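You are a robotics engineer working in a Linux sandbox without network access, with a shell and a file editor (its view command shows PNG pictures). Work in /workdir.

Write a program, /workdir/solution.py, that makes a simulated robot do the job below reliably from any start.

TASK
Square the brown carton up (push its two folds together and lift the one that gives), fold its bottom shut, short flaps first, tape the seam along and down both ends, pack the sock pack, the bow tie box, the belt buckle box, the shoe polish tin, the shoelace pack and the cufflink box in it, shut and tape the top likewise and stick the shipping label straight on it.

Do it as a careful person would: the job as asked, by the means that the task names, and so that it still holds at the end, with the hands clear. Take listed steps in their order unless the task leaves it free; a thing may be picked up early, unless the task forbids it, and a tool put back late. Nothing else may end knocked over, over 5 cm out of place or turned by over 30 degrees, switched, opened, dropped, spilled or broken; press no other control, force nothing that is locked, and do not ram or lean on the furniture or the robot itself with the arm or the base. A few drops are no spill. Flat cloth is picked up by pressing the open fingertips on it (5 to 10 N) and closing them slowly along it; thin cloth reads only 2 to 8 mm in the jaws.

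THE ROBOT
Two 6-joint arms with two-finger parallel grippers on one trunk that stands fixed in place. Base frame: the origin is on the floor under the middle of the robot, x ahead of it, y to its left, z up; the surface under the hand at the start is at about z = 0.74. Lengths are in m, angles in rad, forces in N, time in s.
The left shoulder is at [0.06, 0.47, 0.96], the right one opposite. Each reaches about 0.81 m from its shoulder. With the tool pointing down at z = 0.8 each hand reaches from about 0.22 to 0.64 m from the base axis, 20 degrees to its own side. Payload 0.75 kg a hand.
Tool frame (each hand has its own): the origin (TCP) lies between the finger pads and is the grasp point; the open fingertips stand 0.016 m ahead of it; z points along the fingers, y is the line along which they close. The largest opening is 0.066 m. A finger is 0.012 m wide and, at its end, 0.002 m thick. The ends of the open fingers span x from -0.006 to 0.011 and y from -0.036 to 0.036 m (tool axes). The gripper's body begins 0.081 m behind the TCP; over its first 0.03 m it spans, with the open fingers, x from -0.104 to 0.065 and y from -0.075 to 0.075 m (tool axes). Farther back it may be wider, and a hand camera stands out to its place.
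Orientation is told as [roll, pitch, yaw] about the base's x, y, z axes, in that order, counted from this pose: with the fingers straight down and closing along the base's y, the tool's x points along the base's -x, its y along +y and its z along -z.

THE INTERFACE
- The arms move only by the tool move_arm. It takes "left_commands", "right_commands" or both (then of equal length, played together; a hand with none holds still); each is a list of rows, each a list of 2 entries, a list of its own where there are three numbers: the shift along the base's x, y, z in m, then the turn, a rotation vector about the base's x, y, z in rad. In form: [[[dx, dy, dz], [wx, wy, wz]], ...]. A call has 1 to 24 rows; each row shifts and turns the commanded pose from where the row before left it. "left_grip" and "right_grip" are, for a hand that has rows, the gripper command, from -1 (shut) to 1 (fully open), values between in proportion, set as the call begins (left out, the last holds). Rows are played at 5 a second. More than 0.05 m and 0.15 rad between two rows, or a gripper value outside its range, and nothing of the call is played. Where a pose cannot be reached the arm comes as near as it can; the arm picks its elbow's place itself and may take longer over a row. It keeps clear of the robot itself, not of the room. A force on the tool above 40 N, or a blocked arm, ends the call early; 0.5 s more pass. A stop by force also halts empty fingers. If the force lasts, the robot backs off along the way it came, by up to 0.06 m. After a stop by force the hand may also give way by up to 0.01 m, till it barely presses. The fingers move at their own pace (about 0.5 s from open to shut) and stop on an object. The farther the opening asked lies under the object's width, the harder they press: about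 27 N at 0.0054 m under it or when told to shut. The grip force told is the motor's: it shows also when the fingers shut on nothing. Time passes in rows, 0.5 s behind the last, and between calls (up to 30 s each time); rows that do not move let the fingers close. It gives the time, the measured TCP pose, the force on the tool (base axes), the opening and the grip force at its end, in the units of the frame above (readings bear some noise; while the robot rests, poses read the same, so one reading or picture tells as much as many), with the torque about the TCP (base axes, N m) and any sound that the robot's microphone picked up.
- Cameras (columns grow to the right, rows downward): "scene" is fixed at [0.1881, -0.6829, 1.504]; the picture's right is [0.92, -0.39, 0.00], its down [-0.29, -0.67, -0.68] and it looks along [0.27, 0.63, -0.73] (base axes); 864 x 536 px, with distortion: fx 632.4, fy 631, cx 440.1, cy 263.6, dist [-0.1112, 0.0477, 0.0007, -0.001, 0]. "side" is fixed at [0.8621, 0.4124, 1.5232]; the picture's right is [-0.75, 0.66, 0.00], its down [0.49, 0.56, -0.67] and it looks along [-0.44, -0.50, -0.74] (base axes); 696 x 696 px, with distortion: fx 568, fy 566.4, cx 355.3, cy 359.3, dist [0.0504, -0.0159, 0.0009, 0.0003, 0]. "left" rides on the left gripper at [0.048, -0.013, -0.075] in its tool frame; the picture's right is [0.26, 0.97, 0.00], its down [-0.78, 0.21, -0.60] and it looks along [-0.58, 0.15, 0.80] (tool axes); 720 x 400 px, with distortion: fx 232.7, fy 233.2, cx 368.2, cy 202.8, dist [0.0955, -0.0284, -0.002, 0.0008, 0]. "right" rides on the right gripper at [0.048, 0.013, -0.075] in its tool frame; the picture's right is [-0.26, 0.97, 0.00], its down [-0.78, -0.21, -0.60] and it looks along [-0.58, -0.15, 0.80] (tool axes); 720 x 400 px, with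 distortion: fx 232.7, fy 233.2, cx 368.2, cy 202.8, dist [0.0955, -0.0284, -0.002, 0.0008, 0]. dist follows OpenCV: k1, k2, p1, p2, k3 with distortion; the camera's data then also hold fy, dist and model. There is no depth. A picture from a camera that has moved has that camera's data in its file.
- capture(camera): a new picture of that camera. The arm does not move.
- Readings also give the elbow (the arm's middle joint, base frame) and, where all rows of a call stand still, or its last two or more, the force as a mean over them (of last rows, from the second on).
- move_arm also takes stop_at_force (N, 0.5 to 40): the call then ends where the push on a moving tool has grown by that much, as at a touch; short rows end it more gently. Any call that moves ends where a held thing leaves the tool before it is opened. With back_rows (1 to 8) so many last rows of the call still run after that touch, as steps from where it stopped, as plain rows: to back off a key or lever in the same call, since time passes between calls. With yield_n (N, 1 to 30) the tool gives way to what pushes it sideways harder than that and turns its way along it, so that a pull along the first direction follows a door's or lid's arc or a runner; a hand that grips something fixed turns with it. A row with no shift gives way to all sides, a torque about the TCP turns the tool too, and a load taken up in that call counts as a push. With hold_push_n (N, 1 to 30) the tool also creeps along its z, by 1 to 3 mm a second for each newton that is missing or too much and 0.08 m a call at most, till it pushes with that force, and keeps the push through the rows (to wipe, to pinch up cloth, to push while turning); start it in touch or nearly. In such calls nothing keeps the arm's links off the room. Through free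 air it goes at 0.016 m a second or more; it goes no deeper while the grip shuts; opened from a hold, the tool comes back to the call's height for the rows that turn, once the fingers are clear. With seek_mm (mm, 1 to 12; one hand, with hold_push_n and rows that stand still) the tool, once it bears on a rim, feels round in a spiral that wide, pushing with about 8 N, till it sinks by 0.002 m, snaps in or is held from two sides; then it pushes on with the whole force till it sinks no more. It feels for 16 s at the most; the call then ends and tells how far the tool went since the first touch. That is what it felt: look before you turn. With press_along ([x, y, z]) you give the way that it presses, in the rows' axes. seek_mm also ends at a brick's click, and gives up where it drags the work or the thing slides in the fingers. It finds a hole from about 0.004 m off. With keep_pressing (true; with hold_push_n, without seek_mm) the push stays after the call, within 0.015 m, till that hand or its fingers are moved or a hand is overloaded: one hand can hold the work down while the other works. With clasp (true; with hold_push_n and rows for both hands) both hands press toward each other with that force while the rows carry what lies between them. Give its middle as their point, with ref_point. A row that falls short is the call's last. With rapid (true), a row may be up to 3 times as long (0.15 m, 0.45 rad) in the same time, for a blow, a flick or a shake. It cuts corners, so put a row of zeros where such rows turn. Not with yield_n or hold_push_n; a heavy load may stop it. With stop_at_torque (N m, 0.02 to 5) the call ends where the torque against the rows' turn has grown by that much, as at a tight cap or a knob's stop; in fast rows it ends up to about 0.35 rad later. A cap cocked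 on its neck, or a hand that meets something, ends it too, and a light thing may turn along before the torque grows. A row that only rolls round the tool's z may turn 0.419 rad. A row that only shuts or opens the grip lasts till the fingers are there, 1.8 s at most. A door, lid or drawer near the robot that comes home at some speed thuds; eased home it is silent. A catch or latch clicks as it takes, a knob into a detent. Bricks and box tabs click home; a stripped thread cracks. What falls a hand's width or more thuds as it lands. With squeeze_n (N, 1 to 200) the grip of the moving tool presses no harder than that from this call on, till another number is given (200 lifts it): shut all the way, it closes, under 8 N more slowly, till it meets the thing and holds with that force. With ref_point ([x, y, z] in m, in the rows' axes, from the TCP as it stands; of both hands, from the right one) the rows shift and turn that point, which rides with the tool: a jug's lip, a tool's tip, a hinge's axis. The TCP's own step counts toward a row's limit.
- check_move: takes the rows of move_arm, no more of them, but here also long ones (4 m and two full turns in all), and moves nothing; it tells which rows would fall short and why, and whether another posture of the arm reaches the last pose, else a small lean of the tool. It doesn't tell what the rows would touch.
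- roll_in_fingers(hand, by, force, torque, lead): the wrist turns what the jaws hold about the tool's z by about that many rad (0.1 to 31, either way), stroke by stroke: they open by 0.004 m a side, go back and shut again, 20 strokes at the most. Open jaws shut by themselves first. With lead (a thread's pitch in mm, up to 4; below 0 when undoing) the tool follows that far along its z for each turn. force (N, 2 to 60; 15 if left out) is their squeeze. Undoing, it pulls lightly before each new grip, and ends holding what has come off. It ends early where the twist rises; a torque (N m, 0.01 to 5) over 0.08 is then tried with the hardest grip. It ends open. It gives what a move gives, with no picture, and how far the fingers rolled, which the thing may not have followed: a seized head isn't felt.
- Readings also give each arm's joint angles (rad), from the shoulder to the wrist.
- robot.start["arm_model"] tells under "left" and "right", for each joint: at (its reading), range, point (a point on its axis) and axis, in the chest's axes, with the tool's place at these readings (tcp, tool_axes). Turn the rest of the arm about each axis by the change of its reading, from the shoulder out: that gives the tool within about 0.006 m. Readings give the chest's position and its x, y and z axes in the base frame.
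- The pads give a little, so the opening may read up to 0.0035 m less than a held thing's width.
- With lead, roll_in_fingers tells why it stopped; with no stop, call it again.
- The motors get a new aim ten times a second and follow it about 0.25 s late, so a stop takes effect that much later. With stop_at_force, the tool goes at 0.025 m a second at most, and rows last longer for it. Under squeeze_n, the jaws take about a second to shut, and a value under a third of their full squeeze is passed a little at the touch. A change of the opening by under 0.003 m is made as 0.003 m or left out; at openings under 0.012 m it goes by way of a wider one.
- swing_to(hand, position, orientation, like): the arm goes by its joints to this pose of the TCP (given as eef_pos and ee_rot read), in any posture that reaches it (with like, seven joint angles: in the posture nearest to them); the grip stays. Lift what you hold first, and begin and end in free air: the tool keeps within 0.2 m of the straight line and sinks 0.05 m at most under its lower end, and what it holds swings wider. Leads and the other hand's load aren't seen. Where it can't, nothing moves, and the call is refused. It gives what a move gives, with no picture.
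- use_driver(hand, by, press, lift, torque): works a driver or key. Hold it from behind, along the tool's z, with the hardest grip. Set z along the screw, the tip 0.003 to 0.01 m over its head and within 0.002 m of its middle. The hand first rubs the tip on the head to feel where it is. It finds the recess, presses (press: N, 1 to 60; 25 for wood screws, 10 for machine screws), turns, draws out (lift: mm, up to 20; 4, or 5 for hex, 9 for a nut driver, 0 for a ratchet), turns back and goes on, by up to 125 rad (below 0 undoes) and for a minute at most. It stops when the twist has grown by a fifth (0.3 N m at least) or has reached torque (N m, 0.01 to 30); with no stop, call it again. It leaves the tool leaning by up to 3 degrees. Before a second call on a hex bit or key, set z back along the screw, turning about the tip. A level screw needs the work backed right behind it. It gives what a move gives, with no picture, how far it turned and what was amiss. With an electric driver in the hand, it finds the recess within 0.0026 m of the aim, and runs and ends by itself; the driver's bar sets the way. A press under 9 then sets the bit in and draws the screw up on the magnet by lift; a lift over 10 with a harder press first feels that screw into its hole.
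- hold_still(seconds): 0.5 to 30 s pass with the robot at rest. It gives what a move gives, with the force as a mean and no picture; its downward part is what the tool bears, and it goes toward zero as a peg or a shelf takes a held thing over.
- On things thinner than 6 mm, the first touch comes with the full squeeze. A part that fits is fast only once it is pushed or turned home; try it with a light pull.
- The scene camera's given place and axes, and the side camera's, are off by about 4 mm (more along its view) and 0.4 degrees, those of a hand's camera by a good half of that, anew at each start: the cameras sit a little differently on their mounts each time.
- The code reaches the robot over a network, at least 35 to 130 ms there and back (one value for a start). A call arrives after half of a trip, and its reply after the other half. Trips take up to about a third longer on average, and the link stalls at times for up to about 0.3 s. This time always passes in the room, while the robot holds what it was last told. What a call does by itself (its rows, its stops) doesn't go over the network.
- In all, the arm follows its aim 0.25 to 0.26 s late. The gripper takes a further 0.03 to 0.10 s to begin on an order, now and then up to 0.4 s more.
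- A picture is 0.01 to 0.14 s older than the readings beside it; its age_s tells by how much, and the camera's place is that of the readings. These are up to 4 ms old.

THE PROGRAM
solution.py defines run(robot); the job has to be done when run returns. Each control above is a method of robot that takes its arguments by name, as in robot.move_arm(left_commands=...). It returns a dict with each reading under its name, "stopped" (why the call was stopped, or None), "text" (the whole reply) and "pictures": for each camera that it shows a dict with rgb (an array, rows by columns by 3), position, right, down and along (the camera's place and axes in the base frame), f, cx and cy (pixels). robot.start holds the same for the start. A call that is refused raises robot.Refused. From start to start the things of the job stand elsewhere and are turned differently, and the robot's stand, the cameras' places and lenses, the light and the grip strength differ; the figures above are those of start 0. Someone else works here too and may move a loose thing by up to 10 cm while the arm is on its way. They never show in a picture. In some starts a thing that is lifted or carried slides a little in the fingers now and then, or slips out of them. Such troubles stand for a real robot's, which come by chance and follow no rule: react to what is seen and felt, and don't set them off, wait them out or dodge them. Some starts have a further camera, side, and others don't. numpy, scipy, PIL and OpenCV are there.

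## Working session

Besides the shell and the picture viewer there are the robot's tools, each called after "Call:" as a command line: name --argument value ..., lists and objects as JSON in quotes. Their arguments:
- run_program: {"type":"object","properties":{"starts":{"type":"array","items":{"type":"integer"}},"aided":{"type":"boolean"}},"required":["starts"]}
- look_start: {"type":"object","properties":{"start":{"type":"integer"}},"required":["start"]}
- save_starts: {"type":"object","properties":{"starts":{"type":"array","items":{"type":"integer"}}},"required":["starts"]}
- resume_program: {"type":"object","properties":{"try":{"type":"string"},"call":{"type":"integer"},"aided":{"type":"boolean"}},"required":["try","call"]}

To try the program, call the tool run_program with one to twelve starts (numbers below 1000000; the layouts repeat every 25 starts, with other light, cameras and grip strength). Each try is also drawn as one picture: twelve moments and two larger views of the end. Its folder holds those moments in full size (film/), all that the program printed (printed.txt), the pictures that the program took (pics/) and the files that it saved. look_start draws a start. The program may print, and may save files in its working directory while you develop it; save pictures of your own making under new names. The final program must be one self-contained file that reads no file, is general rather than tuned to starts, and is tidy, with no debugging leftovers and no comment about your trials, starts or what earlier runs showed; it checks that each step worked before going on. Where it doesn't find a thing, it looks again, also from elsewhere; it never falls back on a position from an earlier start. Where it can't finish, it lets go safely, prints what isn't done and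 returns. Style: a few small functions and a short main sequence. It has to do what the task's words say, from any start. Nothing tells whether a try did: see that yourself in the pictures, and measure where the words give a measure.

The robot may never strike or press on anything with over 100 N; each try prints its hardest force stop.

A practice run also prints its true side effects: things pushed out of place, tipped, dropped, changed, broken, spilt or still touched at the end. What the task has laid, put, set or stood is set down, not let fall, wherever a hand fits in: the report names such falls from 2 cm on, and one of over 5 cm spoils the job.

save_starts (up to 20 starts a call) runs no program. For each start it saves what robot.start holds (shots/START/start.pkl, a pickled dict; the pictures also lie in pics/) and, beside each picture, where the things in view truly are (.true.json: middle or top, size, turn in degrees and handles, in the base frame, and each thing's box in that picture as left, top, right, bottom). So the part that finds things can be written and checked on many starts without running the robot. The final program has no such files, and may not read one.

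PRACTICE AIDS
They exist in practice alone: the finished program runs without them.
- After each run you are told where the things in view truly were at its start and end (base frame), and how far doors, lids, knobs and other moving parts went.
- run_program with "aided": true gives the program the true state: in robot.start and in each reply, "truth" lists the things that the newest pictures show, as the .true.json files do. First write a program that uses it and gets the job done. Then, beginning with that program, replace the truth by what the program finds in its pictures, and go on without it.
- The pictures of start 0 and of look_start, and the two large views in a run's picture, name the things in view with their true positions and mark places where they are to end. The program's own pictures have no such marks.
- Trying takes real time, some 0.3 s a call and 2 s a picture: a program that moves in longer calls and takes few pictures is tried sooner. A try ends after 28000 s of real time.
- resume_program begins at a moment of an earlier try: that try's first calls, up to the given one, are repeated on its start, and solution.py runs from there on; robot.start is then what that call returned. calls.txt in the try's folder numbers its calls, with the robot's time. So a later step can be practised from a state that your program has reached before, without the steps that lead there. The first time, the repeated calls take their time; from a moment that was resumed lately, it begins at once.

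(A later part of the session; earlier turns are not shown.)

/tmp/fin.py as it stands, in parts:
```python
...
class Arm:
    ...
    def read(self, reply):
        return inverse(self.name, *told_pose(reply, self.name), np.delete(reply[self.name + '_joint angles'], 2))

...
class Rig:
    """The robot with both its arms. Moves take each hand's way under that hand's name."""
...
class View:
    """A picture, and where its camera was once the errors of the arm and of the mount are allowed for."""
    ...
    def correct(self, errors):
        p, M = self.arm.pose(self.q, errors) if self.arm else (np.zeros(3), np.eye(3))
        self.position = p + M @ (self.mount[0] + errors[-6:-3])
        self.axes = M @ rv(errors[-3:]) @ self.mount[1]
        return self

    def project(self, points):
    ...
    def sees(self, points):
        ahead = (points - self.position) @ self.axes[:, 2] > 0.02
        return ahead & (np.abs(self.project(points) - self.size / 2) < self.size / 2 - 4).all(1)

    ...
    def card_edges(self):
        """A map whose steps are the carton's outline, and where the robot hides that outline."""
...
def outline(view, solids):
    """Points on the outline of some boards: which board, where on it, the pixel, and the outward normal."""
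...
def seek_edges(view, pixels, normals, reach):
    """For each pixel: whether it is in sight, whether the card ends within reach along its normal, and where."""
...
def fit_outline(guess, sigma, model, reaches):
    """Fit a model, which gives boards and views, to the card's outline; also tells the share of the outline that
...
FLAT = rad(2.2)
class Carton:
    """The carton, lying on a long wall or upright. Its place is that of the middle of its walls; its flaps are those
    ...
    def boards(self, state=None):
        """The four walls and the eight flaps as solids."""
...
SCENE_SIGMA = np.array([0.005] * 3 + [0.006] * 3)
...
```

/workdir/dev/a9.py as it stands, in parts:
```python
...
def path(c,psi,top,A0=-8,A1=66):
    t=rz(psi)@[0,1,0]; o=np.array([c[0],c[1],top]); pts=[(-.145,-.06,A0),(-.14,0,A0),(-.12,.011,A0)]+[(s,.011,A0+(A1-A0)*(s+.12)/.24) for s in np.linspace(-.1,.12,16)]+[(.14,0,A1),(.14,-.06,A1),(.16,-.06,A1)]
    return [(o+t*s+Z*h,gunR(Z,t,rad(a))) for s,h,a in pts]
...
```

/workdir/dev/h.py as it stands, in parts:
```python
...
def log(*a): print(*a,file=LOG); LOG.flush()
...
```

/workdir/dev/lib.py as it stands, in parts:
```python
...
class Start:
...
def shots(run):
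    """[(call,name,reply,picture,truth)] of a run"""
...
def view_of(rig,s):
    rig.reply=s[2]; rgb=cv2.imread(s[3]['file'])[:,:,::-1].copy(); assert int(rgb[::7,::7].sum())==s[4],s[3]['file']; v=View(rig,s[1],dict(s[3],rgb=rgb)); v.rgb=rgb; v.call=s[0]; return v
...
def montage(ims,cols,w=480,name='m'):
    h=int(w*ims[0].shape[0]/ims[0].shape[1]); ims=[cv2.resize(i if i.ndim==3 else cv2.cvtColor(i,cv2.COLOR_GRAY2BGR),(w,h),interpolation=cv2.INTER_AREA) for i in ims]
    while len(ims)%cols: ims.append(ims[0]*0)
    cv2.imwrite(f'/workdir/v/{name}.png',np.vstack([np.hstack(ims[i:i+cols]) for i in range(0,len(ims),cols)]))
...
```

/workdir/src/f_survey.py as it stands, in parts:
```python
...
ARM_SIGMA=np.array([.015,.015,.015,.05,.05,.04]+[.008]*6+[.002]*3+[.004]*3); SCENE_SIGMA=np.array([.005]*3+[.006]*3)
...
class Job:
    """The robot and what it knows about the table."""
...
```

```bash
cd /workdir && cat dev/h.py && cat src/z_main.py
```

```text
# ---- dev harness
import sys, os, pickle, json, glob, time, traceback
LOG=open('log.txt','w'); np.set_printoptions(precision=3,suppress=True,linewidth=220); deg=np.degrees
def log(*a): print(*a,file=LOG); LOG.flush()
TRUTH={}; FRESH={}; COUNT=[0]; _call=Rig.call
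def _logged(s,name,**kw):
    try: r=_call(s,name,**kw)
    except s.robot.Refused as e: COUNT[0]+=1; log(COUNT[0],'!! refused',name,str(e)[:150]); raise
    COUNT[0]+=1
    for t in r.get('truth',[]): TRUTH[t['name']]=t; FRESH[t['name']]=COUNT[0]
    for h,a in s.arms.items():
        if h+'_commands' in kw or kw.get('hand')==h:
            q=a.read(r); p,M=a.pose(q); p0,M0=a.pose()
            log(COUNT[0],name[0],h[0],'at',p,'err',np.round((p-p0)*1000).astype(int),'rot',np.round(turn_of(M@M0.T)*1000).astype(int),'push',np.round(a.push,1),'w',r[h+'_width'],'q',np.round(q,2),'F',r[h+'_force'])
    extra=[l for l in r['text'].split('\n') if l and not l.startswith(('left_','right_','chest','clock','left joints allow','right joints allow','stops so far'))]
    if extra==['heard: rip']: log('   rip')
    elif extra: log('   !!',COUNT[0],str(extra)[:200])
    return r
Rig.call=_logged
def now(n): return TRUTH[n] if n in TRUTH and COUNT[0]-FRESH[n]<25 else None
def true_box():
    f=lambda *ns:' '.join(('%.0f'%now('brown carton '+n)['now'] if now('brown carton '+n) else '.') for n in ns); c=now('brown carton'); W=('front','left','back','right')
    return f"{c and (c['centre'],c['yaw'],c['tilt'])} wall {f('right wall')} bot {f(*[w+' bottom flap' for w in W])} top {f(*[w+' top flap' for w in W])}"
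def watch(name,after,owner=None):
    f=getattr(owner,name) if owner else globals().get(name)
    if f is None: return
    def g(*a,**k):
        t=time.process_time(); out=f(*a,**k)
        try: after(out,time.process_time()-t,*a,**k)
        except Exception as e: log('## watch failed',name,repr(e))
        return out
    setattr(owner,name,g) if owner else globals().__setitem__(name,g)
SHARE=[0]
watch('fit_outline',lambda out,t,*a:SHARE.__setitem__(0,out[1]))
def box_error(box):
    c=now('brown carton')
    if not c: return ''
    m=min((b[0] for b in box.boards()[::6]),key=lambda m:norm(m-c['centre'])); return f"ERR {np.round((m-c['centre'])*1000).astype(int)} {wrap(deg(box.place[2])-c['yaw']-90,180):.1f}"
watch('find',lambda out,t,box,views,*a:log('##',COUNT[0],'box',int(out),'U' if box.upright else 'L',f'{SHARE[0]:.2f} {t:.0f}s',box.place[:2],f'{deg(box.place[2]):.1f} c{deg(box.corner):.0f}',np.round(box.flaps).astype(int),box_error(box),'|',true_box()),Carton)
watch('calibrate',lambda out,t,rig,box,views:log('##',COUNT[0],'cal',out,f'{SHARE[0]:.2f} {t:.0f}s n={len(views)}',box.place,box_error(box),'\n',*[f'{np.round(e*1000).astype(int)}\n' for e in (rig.left.errors,rig.right.errors,rig.scene_errors)]))
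if os.path.exists('/workdir/dev/h2.py'): exec(open('/workdir/dev/h2.py').read())
class Pickler(pickle.Pickler):
    def persistent_id(s,o):
        if isinstance(o,type) and o.__name__ in globals() and globals()[o.__name__] is o and o.__name__!='Rotation': return o.__name__
class Unpickler(pickle.Unpickler):
    def persistent_load(s,n): return globals()[n]
def checkpoint(job,k):
    rig=job.rig; robot,reply=rig.robot,rig.reply; rig.robot=None; rig.reply={a:b for a,b in reply.items() if a!='pictures'}; views=job.__dict__.pop('views',None)
    with open(f'ck_{k}.pkl','wb') as f: Pickler(f).dump((COUNT[0],job,TRUTH,FRESH))
    rig.robot,rig.reply=robot,reply
def restore(run,k):
    with open(sorted(glob.glob(f'/workdir/runs/{run}*/ck_{k}.pkl'))[0],'rb') as f: COUNT[0],job,T,F=Unpickler(f).load()
    TRUTH.update(T); FRESH.update(F)
    job.rig.heard=''
    for g in job.goods: g.__dict__.update({k:v for n in shopping_list() if n.name==g.name for k,v in n.__dict__.items()})
    return job
_shoot=Rig.shoot; SHOTS=[]
def _kept(s,name):
    r=s.robot.capture(camera=name); COUNT[0]+=1; log(COUNT[0],'capture',name); c=r['pictures'][name]
    for t in r.get('truth',[]): TRUTH[t['name']]=t; FRESH[t['name']]=COUNT[0]
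    with open('shots.pkl','ab') as f: pickle.dump((COUNT[0],name,{k:w for k,w in s.reply.items() if k not in('pictures','text','truth')},{k:w for k,w in c.items() if k!='rgb'},int(c['rgb'][::7,::7].sum()),r.get('truth',[])),f)
    return View(s,name,c)
Rig.shoot=_kept
_play=Rig.play
def _snapped(s,**paths):
    out=_play(s,**paths); f=sys._getframe(1); names=[]
    while f: names.append(f.f_code.co_name); f=f.f_back
    if SNAP and SNAP.split(':')[0] in names and not {'travel','look_at_box','look_for'}&set(names):
        for cam in (SNAP.split(':')[1:] or ['scene']): s.shoot(cam)
        log('#t',COUNT[0],true_box())
    return out
Rig.play=_snapped
def run(robot):
    first=0
    if RESUME: job=restore(*RESUME); job.rig.robot=robot; first=RESUME[1]
    else: job=Job(robot)
    t0=time.time()
    for k in range(first,min(len(STEPS),STOP)):
        name,step=STEPS[k]; checkpoint(job,k); log('## STEP',k,name,'at call',COUNT[0],f'{time.time()-t0:.0f}s')
        try: do(job,step)
        except Exception as e:
            log('## FAILED',k,name,repr(e),'\n',''.join(traceback.format_exc().splitlines(True)[-14:])); print('FAILED',k,name,repr(e)); checkpoint(job,'fail')
            if 'dry' in os.getcwd(): raise
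            for n in ('scene','left','right'): job.rig.shoot(n)
            withdraw(job); return
    checkpoint(job,k+1); STOP>50 and withdraw(job); log('## END at call',COUNT[0],f'{time.time()-t0:.0f}s'); print('done',k)
SECTION='The job'
STEPS=[('find the things',survey),('square the carton',square),('stand it bottom up',stand_up),('spread the bottom flaps',set_up),('fold the bottom shut',shut_flaps),('tape the bottom',tape),
       ('lay it down',lay_down),('stand it top up',stand_up),('spread the top flaps',set_up),('pack the goods',pack),('fold the top shut',shut_flaps),('tape the top',tape),
       ('stick the label on',stick_label)]
def withdraw(job):
    """Lift the hands, put back whatever they hold, and take them away from the table."""
    rig=job.rig
    for arm in rig.arms.values():
        if rig.width(arm)<0.012: arm.let_go(); rig.grip(arm,max(arm.grip,-0.5))
        lift_off(rig,arm)
    if job.carried: put_back(job)
    job.park(rig.left)
    if len(rig.right.held): put_gun(job)
    job.park(rig.right)
def do(job,step):
    """Do a step; if it meets trouble, take the hands away, look afresh and try it again."""
    for _ in range(3):
        try: return step(job)
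        except (Trouble,job.rig.robot.Refused):
            withdraw(job)
            if job.box: job.look_at_box(10,30)
    step(job)
def run(robot):
    job=Job(robot)
    for done,(_,step) in enumerate(STEPS):
        try: do(job,step)
        except Exception as trouble: print(f'Stopped because {trouble}. Not done:',', '.join(name for name,_ in STEPS[done:])); break
    with contextlib.suppress(Trouble,robot.Refused): withdraw(job)
```

```bash
cd /workdir && cat > /tmp/a.py <<'E'
exec(open('/workdir/dev/lib.py').read())
S=shots('091_start115'); job=Job(Start(15)); rig=job.rig
V=[view_of(rig,s) for s in S if 40<s[0]<=74]
box=Carton([0.387,-0.181,0.234],corner=FLAT)
share_of={'left':slice(3,21),'right':slice(21,39),'scene':slice(39,45)}
def model(x): return box.boards(np.r_[x[:3],FLAT,np.zeros(4)]),[view.correct(x[share_of[view.name]]) for view in V]
x,share=fit_outline(np.r_[box.place,np.zeros(42)],np.r_[0.02,0.02,0.05,ARM_SIGMA,ARM_SIGMA,SCENE_SIGMA],model,(35,20,8,4,3))
print(share)
solids,views=model(x); ims=[]
for v in views:
    which,local,pixels,normals=outline(v,solids); seen,there,edges=seek_edges(v,pixels,normals,3)
    im=(255*(v.rgb[:,:,::-1]/255.)**0.8).astype(np.uint8).copy()
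    for p,s_,t in zip(pixels,seen,there): cv2.circle(im,tuple(p.astype(int)),2,(0,255,0) if t else (0,0,255) if s_ else (255,0,0),-1)
    print(v.name,seen.sum(),there.sum(),v.grey); ims.append(cv2.resize(im,(720,400)))
    if len(ims) in (1,8): e=v.card_edges()[0]; ims.append(cv2.cvtColor(e,cv2.COLOR_GRAY2BGR))
montage(ims[:3]+ims[7:11]+ims[-2:],3,560)
E
python3 /tmp/a.py
```

```text
0.5960482985729967
right 96 81 [159. 151. 140.]
right 118 112 [149. 141. 130.]
right 104 92 [160. 152. 140.]
right 93 87 [158. 150. 138.]
right 140 129 [135. 128. 118.]
right 94 83 [161. 152. 139.]
right 92 67 [182. 174. 162.]
left 140 0 [150. 146. 137.]
left 122 0 [150. 146. 137.]
left 110 7 [150. 146. 137.]
left 124 0 [150. 146. 137.]
left 131 126 [225. 191. 168.]
left 119 95 [211. 178. 155.]
left 131 3 [150. 146. 137.]
scene 213 211 [164. 160. 149.]
```

View /workdir/v/m.png

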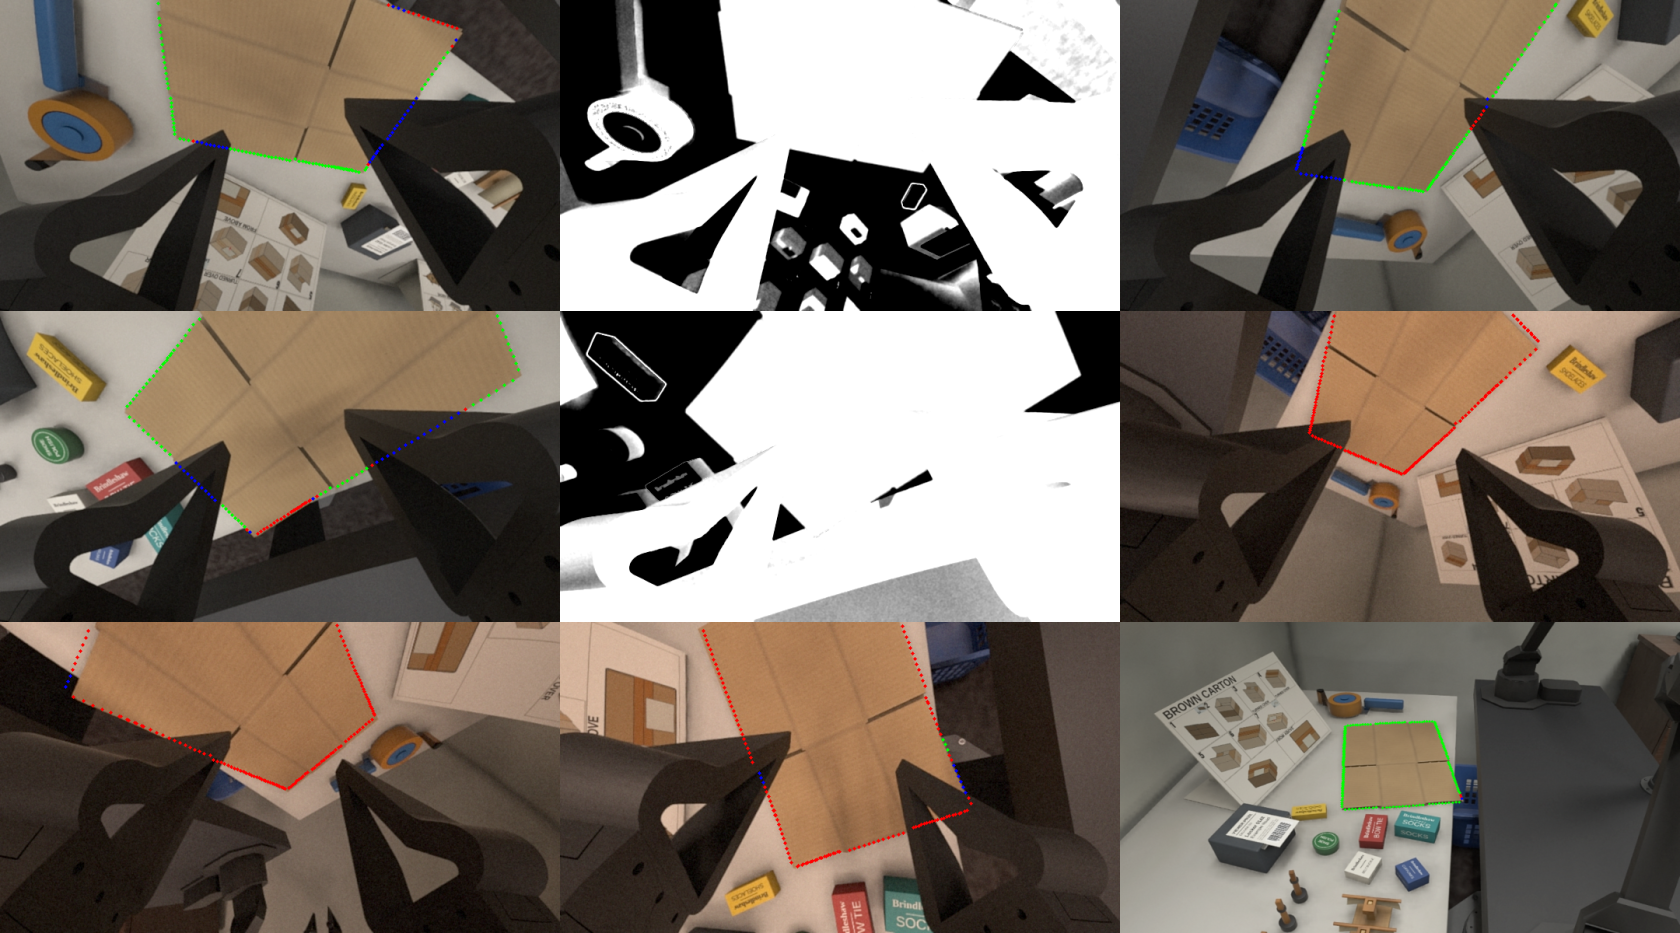

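Call:
save_starts --starts '[1000,1001,1002,1003,1004,1005,1006,1007,1008,1009,1010,1011,1012,1013,1014,1015,1016,1017,1018,1019]'

```text
shots/1000: start.pkl, pics/000_scene.true.json, pics/000_right.true.json, pics/000_left.true.json, pics/000_side.true.json
shots/1001: start.pkl, pics/000_scene.true.json, pics/000_right.true.json, pics/000_left.true.json, pics/000_side.true.json
shots/1002: start.pkl, pics/000_scene.true.json, pics/000_right.true.json, pics/000_left.true.json, pics/000_side.true.json
shots/1003: start.pkl, pics/000_scene.true.json, pics/000_right.true.json, pics/000_left.true.json, pics/000_side.true.json
shots/1004: start.pkl, pics/000_scene.true.json, pics/000_right.true.json, pics/000_left.true.json, pics/000_side.true.json
shots/1005: start.pkl, pics/000_scene.true.json, pics/000_right.true.json, pics/000_left.true.json, pics/000_side.true.json
shots/1006: start.pkl, pics/000_scene.true.json, pics/000_right.true.json, pics/000_left.true.json, pics/000_side.true.json
shots/1007: start.pkl, pics/000_scene.true.json, pics/000_right.true.json, pics/000_left.true.json, pics/000_side.true.json
shots/1008: start.pkl, pics/000_scene.true.json, pics/000_right.true.json, pics/000_left.true.json, pics/000_side.true.json
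shots/1009: start.pkl, pics/000_scene.true.json, pics/000_right.true.json, pics/000_left.true.json, pics/000_side.true.json
shots/1010: start.pkl, pics/000_scene.true.json, pics/000_right.true.json, pics/000_left.true.json, pics/000_side.true.json
shots/1011: start.pkl, pics/000_scene.true.json, pics/000_right.true.json, pics/000_left.true.json, pics/000_side.true.json
shots/1012: start.pkl, pics/000_scene.true.json, pics/000_right.true.json, pics/000_left.true.json, pics/000_side.true.json
shots/1013: start.pkl, pics/000_scene.true.json, pics/000_right.true.json, pics/000_left.true.json, pics/000_side.true.json
shots/1014: start.pkl, pics/000_scene.true.json, pics/000_right.true.json, pics/000_left.true.json, pics/000_side.true.json
shots/1015: start.pkl, pics/000_scene.true.json, pics/000_right.true.json, pics/000_left.true.json, pics/000_side.true.json
shots/1016: start.pkl, pics/000_scene.true.json, pics/000_right.true.json, pics/000_left.true.json, pics/000_side.true.json
shots/1017: start.pkl, pics/000_scene.true.json, pics/000_right.true.json, pics/000_left.true.json, pics/000_side.true.json
shots/1018: start.pkl, pics/000_scene.true.json, pics/000_right.true.json, pics/000_left.true.json, pics/000_side.true.json
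shots/1019: start.pkl, pics/000_scene.true.json, pics/000_right.true.json, pics/000_left.true.json, pics/000_side.true.json
```

Call:
save_starts --starts '[1020,1021,1022,1023,1024,1025,1026,1027,1028,1029,1030,1031,1032,1033,1034,1035,1036,1037,1038,1039]'

```text
shots/1020: start.pkl, pics/000_scene.true.json, pics/000_right.true.json, pics/000_left.true.json, pics/000_side.true.json
shots/1021: start.pkl, pics/000_scene.true.json, pics/000_right.true.json, pics/000_left.true.json, pics/000_side.true.json
shots/1022: start.pkl, pics/000_scene.true.json, pics/000_right.true.json, pics/000_left.true.json, pics/000_side.true.json
shots/1023: start.pkl, pics/000_scene.true.json, pics/000_right.true.json, pics/000_left.true.json, pics/000_side.true.json
shots/1024: start.pkl, pics/000_scene.true.json, pics/000_right.true.json, pics/000_left.true.json, pics/000_side.true.json
shots/1025: start.pkl, pics/000_scene.true.json, pics/000_right.true.json, pics/000_left.true.json, pics/000_side.true.json
shots/1026: start.pkl, pics/000_scene.true.json, pics/000_right.true.json, pics/000_left.true.json, pics/000_side.true.json
shots/1027: start.pkl, pics/000_scene.true.json, pics/000_right.true.json, pics/000_left.true.json, pics/000_side.true.json
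shots/1028: start.pkl, pics/000_scene.true.json, pics/000_right.true.json, pics/000_left.true.json, pics/000_side.true.json
shots/1029: start.pkl, pics/000_scene.true.json, pics/000_right.true.json, pics/000_left.true.json, pics/000_side.true.json
shots/1030: start.pkl, pics/000_scene.true.json, pics/000_right.true.json, pics/000_left.true.json, pics/000_side.true.json
shots/1031: start.pkl, pics/000_scene.true.json, pics/000_right.true.json, pics/000_left.true.json, pics/000_side.true.json
shots/1032: start.pkl, pics/000_scene.true.json, pics/000_right.true.json, pics/000_left.true.json, pics/000_side.true.json
shots/1033: start.pkl, pics/000_scene.true.json, pics/000_right.true.json, pics/000_left.true.json, pics/000_side.true.json
shots/1034: start.pkl, pics/000_scene.true.json, pics/000_right.true.json, pics/000_left.true.json, pics/000_side.true.json
shots/1035: start.pkl, pics/000_scene.true.json, pics/000_right.true.json, pics/000_left.true.json, pics/000_side.true.json
shots/1036: start.pkl, pics/000_scene.true.json, pics/000_right.true.json, pics/000_left.true.json, pics/000_side.true.json
shots/1037: start.pkl, pics/000_scene.true.json, pics/000_right.true.json, pics/000_left.true.json, pics/000_side.true.json
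shots/1038: start.pkl, pics/000_scene.true.json, pics/000_right.true.json, pics/000_left.true.json, pics/000_side.true.json
shots/1039: start.pkl, pics/000_scene.true.json, pics/000_right.true.json, pics/000_left.true.json, pics/000_side.true.json
```

Call:
save_starts --starts '[1040,1041,1042,1043,1044,1045,1046,1047,1048,1049,1050,1051,1052,1053,1054,1055,1056,1057,115,119]'

```text
shots/1040: start.pkl, pics/000_scene.true.json, pics/000_right.true.json, pics/000_left.true.json, pics/000_side.true.json
shots/1041: start.pkl, pics/000_scene.true.json, pics/000_right.true.json, pics/000_left.true.json, pics/000_side.true.json
shots/1042: start.pkl, pics/000_scene.true.json, pics/000_right.true.json, pics/000_left.true.json, pics/000_side.true.json
shots/1043: start.pkl, pics/000_scene.true.json, pics/000_right.true.json, pics/000_left.true.json, pics/000_side.true.json
shots/1044: start.pkl, pics/000_scene.true.json, pics/000_right.true.json, pics/000_left.true.json, pics/000_side.true.json
shots/1045: start.pkl, pics/000_scene.true.json, pics/000_right.true.json, pics/000_left.true.json, pics/000_side.true.json
shots/1046: start.pkl, pics/000_scene.true.json, pics/000_right.true.json, pics/000_left.true.json, pics/000_side.true.json
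shots/1047: start.pkl, pics/000_scene.true.json, pics/000_right.true.json, pics/000_left.true.json, pics/000_side.true.json
shots/1048: start.pkl, pics/000_scene.true.json, pics/000_right.true.json, pics/000_left.true.json, pics/000_side.true.json
shots/1049: start.pkl, pics/000_scene.true.json, pics/000_right.true.json, pics/000_left.true.json, pics/000_side.true.json
shots/1050: start.pkl, pics/000_scene.true.json, pics/000_right.true.json, pics/000_left.true.json, pics/000_side.true.json
shots/1051: start.pkl, pics/000_scene.true.json, pics/000_right.true.json, pics/000_left.true.json, pics/000_side.true.json
shots/1052: start.pkl, pics/000_scene.true.json, pics/000_right.true.json, pics/000_left.true.json, pics/000_side.true.json
shots/1053: start.pkl, pics/000_scene.true.json, pics/000_right.true.json, pics/000_left.true.json, pics/000_side.true.json
shots/1054: start.pkl, pics/000_scene.true.json, pics/000_right.true.json, pics/000_left.true.json, pics/000_side.true.json
shots/1055: start.pkl, pics/000_scene.true.json, pics/000_right.true.json, pics/000_left.true.json, pics/000_side.true.json
shots/1056: start.pkl, pics/000_scene.true.json, pics/000_right.true.json, pics/000_left.true.json, pics/000_side.true.json
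shots/1057: start.pkl, pics/000_scene.true.json, pics/000_right.true.json, pics/000_left.true.json, pics/000_side.true.json
shots/115: start.pkl, pics/000_scene.true.json, pics/000_right.true.json, pics/000_left.true.json, pics/000_side.true.json
shots/119: start.pkl, pics/000_scene.true.json, pics/000_right.true.json, pics/000_left.true.json, pics/000_side.true.json
```

```bash
cd /workdir && cat > /tmp/a.py <<'E'
exec(open('/workdir/dev/lib.py').read())
ks=sorted(int(os.path.basename(d)) for d in glob.glob('shots/*') if os.path.basename(d).isdigit()); rows=[]
G=np.mgrid[0.3:0.7:0.004,-0.6:0.6:0.004,0.74:0.741:1].reshape(3,-1).T
for k in ks:
    st=Start(k); rig=Rig(st)
    for n in ('scene','left','right'):
        v=View(rig,n,st.start['pictures'][n]); im=cv2.GaussianBlur(v.rgb.astype(np.float32),(0,0),1.5)+2; px=v.project(G[v.sees(G)]).astype(int); c=im[px[:,1],px[:,0]]
        L=np.log(c); a=L[:,0]-L[:,2]; b=L[:,0]+L[:,2]-2*L[:,1]; ok=(c[:,1]>np.percentile(c[:,1],50))&(a<0.45)&(a>-0.3)
        H,ea,eb=np.histogram2d(a[ok],b[ok],[np.arange(-0.3,0.45,0.01),np.arange(-0.3,0.3,0.01)]); H=ndimage.gaussian_filter(H,1.5); i,j=np.unravel_index(H.argmax(),H.shape)
        sel=ok&(abs(a-ea[i])<0.04)&(abs(b-eb[j])<0.04); t=np.median(c[sel],0)
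        D=im.reshape(-1,3); g=D[:,1]; d=D[(g>0.15*t[1])&(g<0.45*t[1])]; d=np.median(np.log(d[:,0]/d[:,2])),np.median(np.log(d[:,0]*d[:,2]/d[:,1]**2))
        G0=v.grey; rows.append((k,n,*t,np.log(t[0]/t[2]),np.log(t[0]*t[2]/t[1]**2),*d,np.log(G0[0]/G0[2]),G0[1]))
import pickle; pickle.dump(rows,open('/tmp/casts.pkl','wb'))
A=np.array([r[2:] for r in rows]); print(len(A))
for c,name in zip(A.T,'R G B a b da db ga gG'.split()): print(name,np.percentile(c,[0,2,10,50,90,98,100]))
print('a-da',np.percentile(A[:,3]-A[:,5],[0,2,10,50,90,98,100]),'b-db',np.percentile(A[:,4]-A[:,6],[0,2,10,50,90,98,100]))
for r in sorted(rows,key=lambda r:r[5])[:4]+sorted(rows,key=lambda r:r[5])[-8:]+sorted(rows,key=lambda r:r[3])[:4]+sorted(rows,key=lambda r:r[3])[-4:]+sorted(rows,key=lambda r:-abs(r[5]-r[9]))[:5]: print(r[:2],np.array(r[2:]))
E
python3 /tmp/a.py
```

```text
255
R [123.126 134.917 147.846 166.382 191.896 206.271 226.007]
G [123.833 134.557 144.674 162.377 186.685 201.917 209.72 ]
B [110.793 121.176 132.784 152.187 176.811 192.907 204.582]
a [-0.112 -0.037  0.008  0.08   0.175  0.227  0.443]
b [-0.119 -0.086 -0.074 -0.043 -0.013  0.005  0.04 ]
da [-0.126 -0.061 -0.013  0.102  0.217  0.292  0.519]
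db [-0.153 -0.104 -0.078 -0.034  0.008  0.037  0.065]
ga [-0.106 -0.032  0.014  0.086  0.175  0.223  0.329]
gG [129. 135. 147. 166. 204. 218. 228.]
a-da [-0.128 -0.104 -0.08  -0.014  0.045  0.066  0.086] b-db [-0.062 -0.044 -0.032 -0.015  0.019  0.026  0.036]
(7, 'right') [129.077 144.899 144.434  -0.112  -0.119  -0.105  -0.153  -0.106 150.   ]
(1027, 'left') [188.802 202.752 204.582  -0.08   -0.062  -0.075  -0.05   -0.08  218.   ]
(1046, 'right') [164.243 173.927 171.713  -0.044  -0.07   -0.013  -0.095  -0.039 187.   ]
(23, 'scene') [166.382 175.108 173.19   -0.04   -0.062  -0.126  -0.039  -0.035 177.   ]
(1033, 'scene') [171.485 157.189 138.753   0.212  -0.038   0.196  -0.009   0.223 155.   ]
(1047, 'right') [156.997 142.037 126.254   0.218  -0.018   0.248  -0.002   0.219 147.   ]
(1011, 'right') [152.201 139.963 121.152   0.228  -0.061   0.236  -0.042   0.223 147.   ]
(1036, 'right') [172.964 156.847 136.453   0.237  -0.041   0.265  -0.036   0.233 161.   ]
(1005, 'left') [226.007 202.104 176.67    0.246  -0.023   0.35   -0.018   0.247 221.   ]
(1042, 'scene') [146.011 131.016 110.793   0.276  -0.059   0.26   -0.027   0.27  133.   ]
(115, 'left') [207.465 171.375 147.329   0.342   0.04    0.452   0.065   0.329 193.   ]
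(1023, 'right') [183.918 144.714 118.141   0.443   0.037   0.519   0.065   0.091 146.   ]
(22, 'right') [123.126 123.833 114.631   0.071  -0.083   0.042  -0.08    0.065 129.   ]
(1037, 'right') [134.155 129.102 120.974   0.103  -0.027   0.153  -0.053   0.105 135.   ]
(1054, 'right') [134.752 130.443 119.568   0.12   -0.055   0.148  -0.074   0.117 140.   ]
(1042, 'scene') [146.011 131.016 110.793   0.276  -0.059   0.26   -0.027   0.27  133.   ]
(1027, 'left') [188.802 202.752 204.582  -0.08   -0.062  -0.075  -0.05   -0.08  218.   ]
(1036, 'left') [201.561 203.152 189.572   0.061  -0.077   0.129  -0.046   0.062 217.   ]
(1017, 'left') [206.338 203.923 201.436   0.024  -0.      0.067  -0.013   0.032 217.   ]
(1, 'left') [217.437 209.72  198.936   0.089  -0.017   0.163  -0.006   0.093 227.   ]
(1023, 'right') [183.918 144.714 118.141   0.443   0.037   0.519   0.065   0.091 146.   ]
(5, 'scene') [153.452 156.943 151.628   0.012  -0.057  -0.055  -0.039   0.049 148.   ]
(3, 'scene') [156.949 151.077 140.      0.114  -0.038   0.09   -0.012   0.145 134.   ]
(1044, 'scene') [159.407 153.018 144.145   0.101  -0.019   0.068   0.008   0.13  141.   ]
(1030, 'scene') [159.52  156.791 150.332   0.059  -0.025   0.025   0.004   0.086 153.   ]
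```

```bash
cd /workdir && cat src/b_arm.py | sed -n 60,153p
```

```text
            shift=goal[0]-p; turn=turn_of(goal[1]@M.T); n=int(max(norm(shift)/step,norm(turn)/0.1))+1
            for k in range(1,n+1): q=s.follow((p+shift*k/n,rv(turn*k/n)@M),q); path.append(q)
        return path
    def can_track(s,poses):
        try: return bool(s.track(poses))
        except Unreachable: return False
    def sweep(s,goal): return list(np.linspace(s.q,goal,int(np.abs(goal-s.q).max()/0.1)+2)[1:])
    def aim(s,q,part=1):
        """The pose to command so that the arm comes to q in spite of friction, weight and its push."""
        s.way=np.clip(s.way+(q-s.q)/0.002,-1,1); s.q=q; p,M,points,axes=chain(s.name,q); force=s.pushed*(1-part)+s.push*part
        if part==1: s.pushed=s.push
        def torque(at,force): return np.cross(axes,p+M@at-points)@force
        lead=torque(-0.1*Z,Z)*[0,0.055,0,0.16,0.12,0]+GIVE*(torque(s.load[0],Z*s.load[1])+torque(s.lever,force))
        return chain(s.name,np.clip(q+FRICTION*s.way+s.bias+lead,LOW+0.005,HIGH-0.005))[:2]
class Rig:
    """The robot with both its arms. Moves take each hand's way under that hand's name."""
    def __init__(s,robot):
        s.robot=robot; s.reply=robot.start; s.arms={hand:Arm(hand,s.reply) for hand in SIDE}; s.left,s.right=s.arms.values(); s.scene_errors=np.zeros(6); s.heard=''
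    def call(s,name,**arguments):
        s.reply=getattr(s.robot,name)(**arguments); s.heard+=s.reply['text'].partition('heard:')[2].partition('\n')[0]
        if 'left the tool' in s.reply['text']: s.left.halt(s.reply); s.right.halt(s.reply)
        return s.reply
    def other(s,arm): return s.left if arm is s.right else s.right
    def at(s,arm): return arm.pose(arm.read(s.reply))
    def width(s,arm): return s.reply[arm.name+'_width']
    def wait(s,seconds): s.call('hold_still',seconds=seconds)
    def play(s,**paths):
        """Go through lists of joints; tells whether nothing stopped the arms."""
        n=max(map(len,paths.values())); rows={hand:[] for hand in paths}
        for k in range(n):
            steps={}
            for hand,path in paths.items():
                arm=s.arms[hand]; p,M=arm.aim(path[min(k,len(path)-1)],(k+1)/n); steps[hand]=np.array([p-arm.sent[0],turn_of(M@arm.sent[1].T)]); arm.sent=p,M
            parts=int(max((norm(step)/[0.049,0.148]).max() for step in steps.values()))+1
            for hand,step in steps.items(): rows[hand]+=[(step/parts).tolist()]*parts
        for k in range(0,len(rows[hand]),24):
            reply=s.call('move_arm',**{hand+'_commands':rows[hand][k:k+24] for hand in paths},**{hand+'_grip':s.arms[hand].grip for hand in paths})
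            if reply['stopped'] or 'out of reach' in reply['text']:
                for hand in paths: s.arms[hand].halt(reply)
                return False
        return True
    def grip(s,arm,grip):
        """Move the fingers and return their opening."""
        arm.grip=grip; s.play(**{arm.name:[arm.q]*5}); return s.width(arm)
    def go(s,step=0.015,**ways):
        """Go straight to a pose, or through a list of poses."""
        return s.play(**{hand:s.arms[hand].track(way if isinstance(way,list) else [way],step) for hand,way in ways.items()})
    def settle(s,*arms,within=0.002):
        """Make up for what the resting arms are off."""
        for _ in range(3):
            todo={}
            for arm in arms:
                lag=arm.q-arm.read(s.reply); (p,M),(p_now,M_now)=arm.pose(),s.at(arm); big=np.abs(lag)>0.0015
                if norm(p-p_now)>within or norm(turn_of(M@M_now.T))>5*within:
                    arm.bias+=np.clip(lag,-0.03,0.03)*big; arm.way=np.where(big&(arm.way*lag<0),0.7*np.sign(lag),arm.way); todo[arm.name]=[arm.q]
            if not todo or not s.play(**todo): return
    def servo(s,**ways):
        """Go through lists of steps (pose, push, normal), a call each, making up for what the soft joints have lagged.
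        Where a normal is given the hand keeps its push along it and finds its own place.
        Tells whether all went through, with no stop and no jaws pried open."""
        for steps in zip(*ways.values()):
            steps={s.arms[hand]:step for hand,step in zip(ways,steps)}
            for arm,step in steps.items(): arm.push=step[1]
            if not s.go(0.012,**{arm.name:(step[0][0]+arm.give,step[0][1]) for arm,step in steps.items()}): return False
            for arm,((p,M),_,*normals) in steps.items():
                p_now,M_now=s.at(arm)
                for normal in normals:
                    arm.give=np.clip(arm.give+normal*(normal@(p_now-p-arm.give+(M_now-M)@arm.lever)),-0.02,0.02); arm.q=arm.follow((p+arm.give,M),arm.q)
                lag=arm.q-arm.read(s.reply); arm.bias=np.clip(arm.bias+0.7*lag*(np.abs(lag)>0.0015),-MOST_BIAS,MOST_BIAS)
                if s.width(arm)>arm.widest: return False
        return True
    def steer(s,**ways):
        """Servo through poses in free air."""
        return s.servo(**{hand:[(pose,NO_PUSH) for pose in way] for hand,way in ways.items()})
    def swing(s,arm,q):
        """Let the robot itself take an arm to these joints, which also brings the commanded pose back in step."""
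        before=arm.q; p,M=arm.aim(q); angles=Rotation.from_matrix(M@DOWN.T).as_euler('xyz')
        try: reply=s.call('swing_to',hand=arm.name,position=p.tolist(),orientation=angles.tolist(),like=np.insert(q,2,0).tolist())
        except s.robot.Refused: arm.q=before; return s.play(**{arm.name:arm.sweep(q)})
        arm.sent=p,M; arm.in_step=True
        if reply['stopped']: arm.halt(reply)
        return arm.in_step
    def slew(s,arm,goal):
        """Straight move of the joints; rows cannot pass a straight wrist, so that stretch is swung."""
        path=arm.sweep(goal); least=0.12 if min(arm.q[4],goal[4])>0.12 else 0.3
        while path:
            bent=[abs(q[4])>least for q in path]
            if bent[0] and abs(arm.q[4])>least and arm.in_step: n=(bent+[False]).index(False); fine=s.play(**{arm.name:path[:n]})
            else: n=min((bent+[True]).index(True)+1,len(path),10); fine=s.swing(arm,path[n-1])
            if not fine: return False
            if np.abs(arm.read(s.reply)-arm.q).max()>0.5 and abs(arm.q[4])>0.12: arm.halt(s.reply); return False
            path=path[n:]
        return True
    def shoot(s,name): return View(s,name,s.robot.capture(camera=name)['pictures'][name])
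```

```bash
cd /workdir && cat src/j_tape.py; ./sm 091_start119
```

```text
SECTION='Taping'
ROLLER=0.011; END=LONG/2+BOARD; TAIL=0.053; PIVOT=0.33
class Seat:
    """How the gun sits in the right hand: turned about the line of the jaws, and slid along and across its handle.
    Points of the held gun are given from the middle of its roller."""
    def __init__(s,arm,slip=(0,0,0)):
        s.slip=np.array(slip); s.grip=np.array([-0.188+slip[1],0.034,-0.003+slip[2]]); s.M=ry(-rad(37)-slip[0])@DOWN@rz(np.pi); s.arm=arm
    def hand(s,p,G): return p+G@s.grip,G@s.M
    def in_tool(s,points): return (points-s.grip)@s.M
    def load(s):
        """Tell the arm what it now holds, and how much room that takes as it turns in the jaws."""
        spheres=np.array([[0,0,0,.03],[-.103,.059,0,.06],[-.045,.025,0,.035],[-.24,.034,0,.016],[-.285,.034,0,.016]])
        s.arm.held=np.vstack([np.column_stack([Seat(s.arm,(turn,0,0)).in_tool(spheres[:,:3]),spheres[:,3]]) for turn in (0,PIVOT/2,PIVOT)]); s.arm.lever=s.in_tool(np.zeros(3)); s.arm.load=s.in_tool(np.array([-0.11,0.045,0])),3.0; return s
    def over(s,box,along,height,lean):
        """Hand pose that puts the roller there in the seam's plane, with the handle leant forward by some degrees."""
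        return s.hand(*box.at(np.array([0,along,height+BOARD/2]),rx(-rad(lean))@np.column_stack([-Z,-Y,-X])))
def measure_seat(rig):
    """See how the gun hangs, with the left hand's camera looking at it along the seam."""
    views=[rig.shoot('scene'),rig.shoot('left')]; p,M=rig.at(rig.right)
    web=np.vstack([drum(Gun.roller,ROLLER+0.001,0.024),drum([0.04,-0.035,0.029],0.001,0.024)])
    def model(slip):
        seat=Seat(rig.right,slip); placed=[p+seat.in_tool(points-Gun.roller)@M.T for points in (Gun.handle,Gun.roll,web)]; return [(BLUE,placed[:1]),(CARD,placed[1:])]
    slip,_=match(views,model,[(turn,0,0.004) for turn in np.arange(-0.2,0.6,0.1)],[0.05,0.003,0.003])
    if agreement(views[1:],model(slip))[1]<0.3 or rig.width(rig.right)<0.012: raise Trouble('the tape gun has slipped from the hand')
    return Seat(rig.right,slip).load()
def gun_way(arm,gun,place,heights):
    """Poses that hold the lying gun by its handle, nose up above the table, and the joints for the first of them."""
    p,K=gun.frame(place); p,M=Seat(arm).hand(p+K@gun.roller,K)
    for turn in rad([0,4,-4,7,-7,10,-10,14,-14]):
        way=[(p+Z*height,rz(turn)@rv(-4.5*max(height,0)*K@Y)@M) for height in heights]
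        try: return way,posture(arm,way,lambda path:np.abs(path[:,[3,5]]).max()<2.92 and path[:,4].min()>0.16)
        except Unreachable: continue
    raise Unreachable('the tape gun is out of reach')
def take_gun(job):
    rig=job.rig; right=rig.right; gun=job.gun
    for _ in range(4):
        travel(rig,right,gun_way(right,gun,gun.place,(0.06,0,0.08))[1],job.around(),0.6)
        if job.look_for(gun,right)>0.015: continue
        way,q=gun_way(right,gun,gun.place,(0.06,0,0.08)); travel(rig,right,q,job.around())
        gun.home=gun.place if gun.home is None else gun.home; rig.go(0.01,right=way[1]); rig.settle(right)
        if 0.015<rig.grip(right,-1)<0.026 and Seat(right).load() and rig.go(0.012,right=way[2]) and rig.width(right)>0.015: return
        right.let_go(); rig.grip(right,0.6); rig.go(right=way[0])
    raise Trouble('the tape gun could not be picked up')
def lay_gun(job):
    """Lay the held gun where it was first taken from; tells whether it lies there."""
    rig=job.rig; right=rig.right; gun=job.gun
    way,q=gun_way(right,gun,gun.home,(0.09,0.004,-0.002,0.06)); Seat(right).load(); travel(rig,right,q,job.around(gun))
    if rig.width(right)>0.012: rig.go(0.012,right=way[1]); right.let_go(); rig.go(0.01,right=way[2])
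    right.let_go(); rig.grip(right,0.6); rig.go(right=way[3]); gun.place=gun.home; job.look_for(gun,right)
    return norm(gun.place[:2]-gun.home[:2])<0.03 and abs(wrap(gun.place[2]-gun.home[2]))<rad(15)
def put_gun(job):
    """Put the gun back, fetching it again if it has slipped away. The job goes on without it if it cannot be had."""
    try:
        for _ in range(3):
            if not len(job.rig.right.held): take_gun(job)
            if lay_gun(job): return
    except Trouble:
        if len(job.rig.right.held): raise
    print('The tape gun is not back in its place.')
def hold_pose(box,astride,height=0):
    """The left hand's pose that holds the long flaps down: astride the seam near its end, or beside the tape."""
    point,M=([0,0.08,0],tool([0,-1,-1],X)) if astride else ([0.045,0,0],attitude(170,-0.45,-0.35))
    return box.at(*poke(point+Z*(height+BOARD/2),Z,M))
def hold_down(job,astride):
    """Press the long flaps down with the left hand; tells whether they have come flat."""
    rig=job.rig; left=rig.left; box=job.box; top=0.075 if astride else 0.04; flat=hold_pose(box,astride)
    travel(rig,left,[hold_pose(box,astride,top),flat],job.around(job.gun),1 if astride else -1)
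    rig.servo(left=[(hold_pose(box,astride,height),-Z*astride*np.interp(height,[0,0.04,0.055],[13,7,0])) for height in np.arange(top-0.02,0,-0.015)])
    for force in (17,20,23) if astride else (9,):
        rig.servo(left=[(flat,-Z*force,Z)]*2)
        if left.give[2]<0.002: break
    box.flaps[::2]=90; return left.give[2]<0.006
def brace(rig,force):
    """Have the holding hand also push sideways, against the roller."""
    rig.left.push=force+Z*rig.left.push[2]; return rig.go(left=rig.left.pose())
def lift_hold(job): lift_off(job.rig,job.rig.left); job.park(job.rig.left)
def feel_wall(rig,at,ahead,reach,steps,width):
    """Reach on towards the far end wall, by some steps at the most, until it has pried the jaws to a width; returns the reach."""
    for _ in range(steps):
        if rig.width(rig.right)>=width: break
        reach+=0.004
        if not rig.servo(right=[(at(reach,-TAIL,-8),np.interp(reach+END,[-0.012,0],[0,4])*ahead)]): break
    return reach
def roll_up(rig,at,ahead):
    """Press the roller on the far end wall and roll up it, reaching further while no tape is heard to come off the roll, and
    go on over the first half of the seam. A weak grip has to be pried further for that."""
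    right=rig.right; shut=rig.width(right); pry=np.interp(rig.reply['right_grip_force'],[17,20,26],[0.0022,0.0015,0.0005]); brace(rig,-2*ahead); rig.heard=''
    touch=feel_wall(rig,at,ahead,-END-0.02,14,shut+0.00025); reach=feel_wall(rig,at,ahead,touch,3,shut+pry)
    for _ in range(3):
        for height in np.linspace(-TAIL,-0.013,6)[1:]:
            rips=rig.heard.count('rip')
            if not rig.servo(right=[(at(reach,height,-8),4*ahead)]): return False
            spare=shut+pry+0.001-rig.width(right); reach+=0.0015*(rig.heard.count('rip')==rips and spare>0)-0.003*(spare<-0.0005)
        if rig.heard.count('rip')>1: break
        rig.servo(right=[(at(reach,height,-8),4*ahead) for height in (-0.033,-TAIL)])
    else: return False
    steps=[(np.interp(height,[-0.01,0.007],[reach,touch+0.005]),height,np.interp(height,[0,0.012],[4,0])) for height in (-0.006,0.001,0.009,0.019)]
    if not rig.servo(right=[(at(along,height,-8),force*ahead) for along,height,force in steps]): return False
    right.relax(); rig.steer(right=[at(touch+0.011,0.019,-8)]*2); right.relax()
    return rig.servo(right=[(at(along,ROLLER,np.interp(along,[-0.12,0],[-8,0])),-6*Z,Z) for along in np.r_[touch+0.011,np.linspace(touch+0.011,0.03,9)]])
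def roll_down(job,at,ahead):
    """Roll along the rest of the seam while the holding hand changes its place, and down the near end wall, where the
    roller sinks as the jaws are pried."""
    rig=job.rig; right=rig.right; lift_hold(job); shut=rig.width(right)
    if not rig.servo(right=[(at(along,ROLLER,np.interp(along,[0.04,0.115],[0,63])),-5*Z,Z) for along in np.linspace(0.045,END-0.008,6)]): return False
    hold_down(job,False); right.bias=np.zeros(6)
    if not rig.servo(right=[(at(END+0.002,ROLLER,63),-3*Z),(at(END+0.012,0.008,63),NO_PUSH),(at(END+0.017,-0.004,63),NO_PUSH)]): return False
    right.bias=np.zeros(6); brace(rig,4*ahead)
    for height in (-0.004,-0.006,*np.linspace(-0.015,-TAIL,6)):
        if not rig.servo(right=[(at(END+ROLLER,height,63),-6*ahead,ahead)]): return False
        if height-17*(rig.width(right)-shut)<0.001-TAIL: break
    right.relax(); rig.go(0.012,right=raised(right,at(END+0.04,height,63),0)); return True
def tape_way(seat,box):
    """The hand's poses at the ends and the corners of a strip."""
    return [seat.over(box,*where) for where in ((-END-0.03,-0.02,-8),(-END-0.03,-TAIL,-8),(-END,0.019,-8),(0,ROLLER,0),(END+0.017,0,63),(END+ROLLER,-TAIL,63))]
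def can_tape(arm,box):
    """Whether the arm reaches all along a strip, even if the gun turns in the jaws as far as it can."""
    with contextlib.suppress(Unreachable): return posture(arm,tape_way(Seat(arm,(PIVOT,0,0)),box)) is not None
def lay_tape(job):
    """Roll one strip up the far end wall, along the seam and down the near end wall, and snap it off there."""
    rig=job.rig; right=rig.right; box=job.box; K=rz(box.place[2]); seat=Seat(right)
    def at(*where): return seat.over(box,*where)
    travel(rig,right,[at(-END-0.03,0.03,-8),*tape_way(seat,box)],job.around(job.gun))
    if not rig.left.in_step: raise Trouble('the hold on the flaps was lost')
    seat=measure_seat(rig)
    if not right.can_track(tape_way(seat,box)): raise Unreachable('the seam is out of reach')
    rig.steer(right=[at(-END-0.03,-0.02,-8),at(-END-0.03,-TAIL,-8),at(-END-0.02,-TAIL,-8)]); right.widest=rig.width(right)+0.005
    laid=roll_up(rig,at,K@Y) and roll_down(job,at,K@Y); right.widest=1; brace(rig,NO_PUSH)
    if not laid: lift_off(rig,right)
    p,M=right.pose(); rig.go(right=(p+K@[-0.085,0.01,0.085],M)); lift_hold(job)
def shows_tape(view,point,across,normal):
    """Whether a spot of a face is redder than the card on both its sides, as tape is even where it gleams."""
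    spots=point+np.outer([-0.052,0,0.052],across)
    if not view.sees(spots).all() or unit(view.position-point)@normal<0.15: return False
    patch=np.mgrid[-0.006:0.007:0.002,-0.004:0.005:0.002].reshape(2,-1).T@[across,np.cross(across,normal)]
    red,green,blue=np.log([[view.sample(channel,middle+patch).mean() for middle in spots] for channel in cv2.split(view.rgb+np.float32(2))]); brighter=red[1]-red[::2]
    on_card=(red-blue)[::2]>0.2+np.log(view.grey[0]/view.grey[2]); redder=(brighter-green[1]+green[::2]+np.minimum(brighter,0.1)>0.1)|(brighter-blue[1]+blue[::2]>0.5)
    return (on_card&redder).all()
def tape_gaps(box,views):
    """At how many points of the seam, and of the end walls below it, no view shows tape."""
    K=rz(box.place[2]); line=[(along,BOARD/2,Z) for along in np.linspace(-0.11,0.11,12)]+[(end*END,-depth,end*Y) for end in (-1,1) for depth in (0.012,0.031,0.046)]
    return sum(not any(shows_tape(view,box.at(np.array([0,along,height]))[0],K@X,K@normal) for view in views) for along,height,normal in line)
def taped(job):
    rig=job.rig; box=job.box; job.look_at_box(2,50); views=[rig.shoot('scene')]
    for arm,along,stands in ((rig.left,END,[(0.17,0,0.17,0)]),(rig.right,-END,[(0.05,-0.19,0.13,0)]),(rig.right,-0.03,SPYING),(rig.left,0.03,SPYING),(rig.right,-END,[(0.08,-0.17,0.19,0)])):
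        views+=look(rig,arm,box.at(np.array([0,along,-0.01]))[0],stands,job.around()); job.park(arm)
        if not tape_gaps(box,views): return True
    return False
def tape(job):
    for _ in range(3):
        bring_back(job,lambda box:can_tape(job.rig.right,box))
        if hold_down(job,True) and not job.box_moved():
            take_gun(job)
            if not job.rig.left.in_step: lift_off(job.rig,job.rig.left); hold_down(job,True)
            lay_tape(job); put_gun(job)
        else: lift_hold(job)
        if taped(job): return
    raise Trouble('the tape does not cover the seam and both ends')
== runs/091_start119 G=33.5
 [0@0] [1@73] PU PU PU SL SL gives!204 [2@263] [3@293] [4@331] [5@417] seat0.24 snap g3 g3 g3 g3 g3 seat0.05 snap g3 g3 g3 g2 g2 seat0.24 snap g3 g3 g3 g2 g2 
  T834 'the tape does not cover the seam and both ends' tape
  seat0.02 snap snap g3 g3 g3 g2 g2 seat0.13 snap g3 g3 g3 g3 g3 seat0.07 snap g3 g3 g3 g2 g2 
  T1298 'the tape does not cover the seam and both ends' tape
  seat0.16 roll_up!1377 snap g3 g3 g3 g2 g2 seat0.08 roll_up!1487 snap g3 g3 g3 g3 g3 seat0.02 roll_up!1597 snap g3 g3 g3 g3 g3 
  T1652 'the tape does not cover the seam and both ends' tape
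  seat0.24 roll_up!1719 snap g3 g3 g3 g2 g2 seat0.12 roll_up!1832 snap g3 g3 g3 g2 g2 seat0.28 roll_up!1938 snap g3 g3 g3 g3 g3 
  T1997 'the tape does not cover the seam and both ends' tape
 
```

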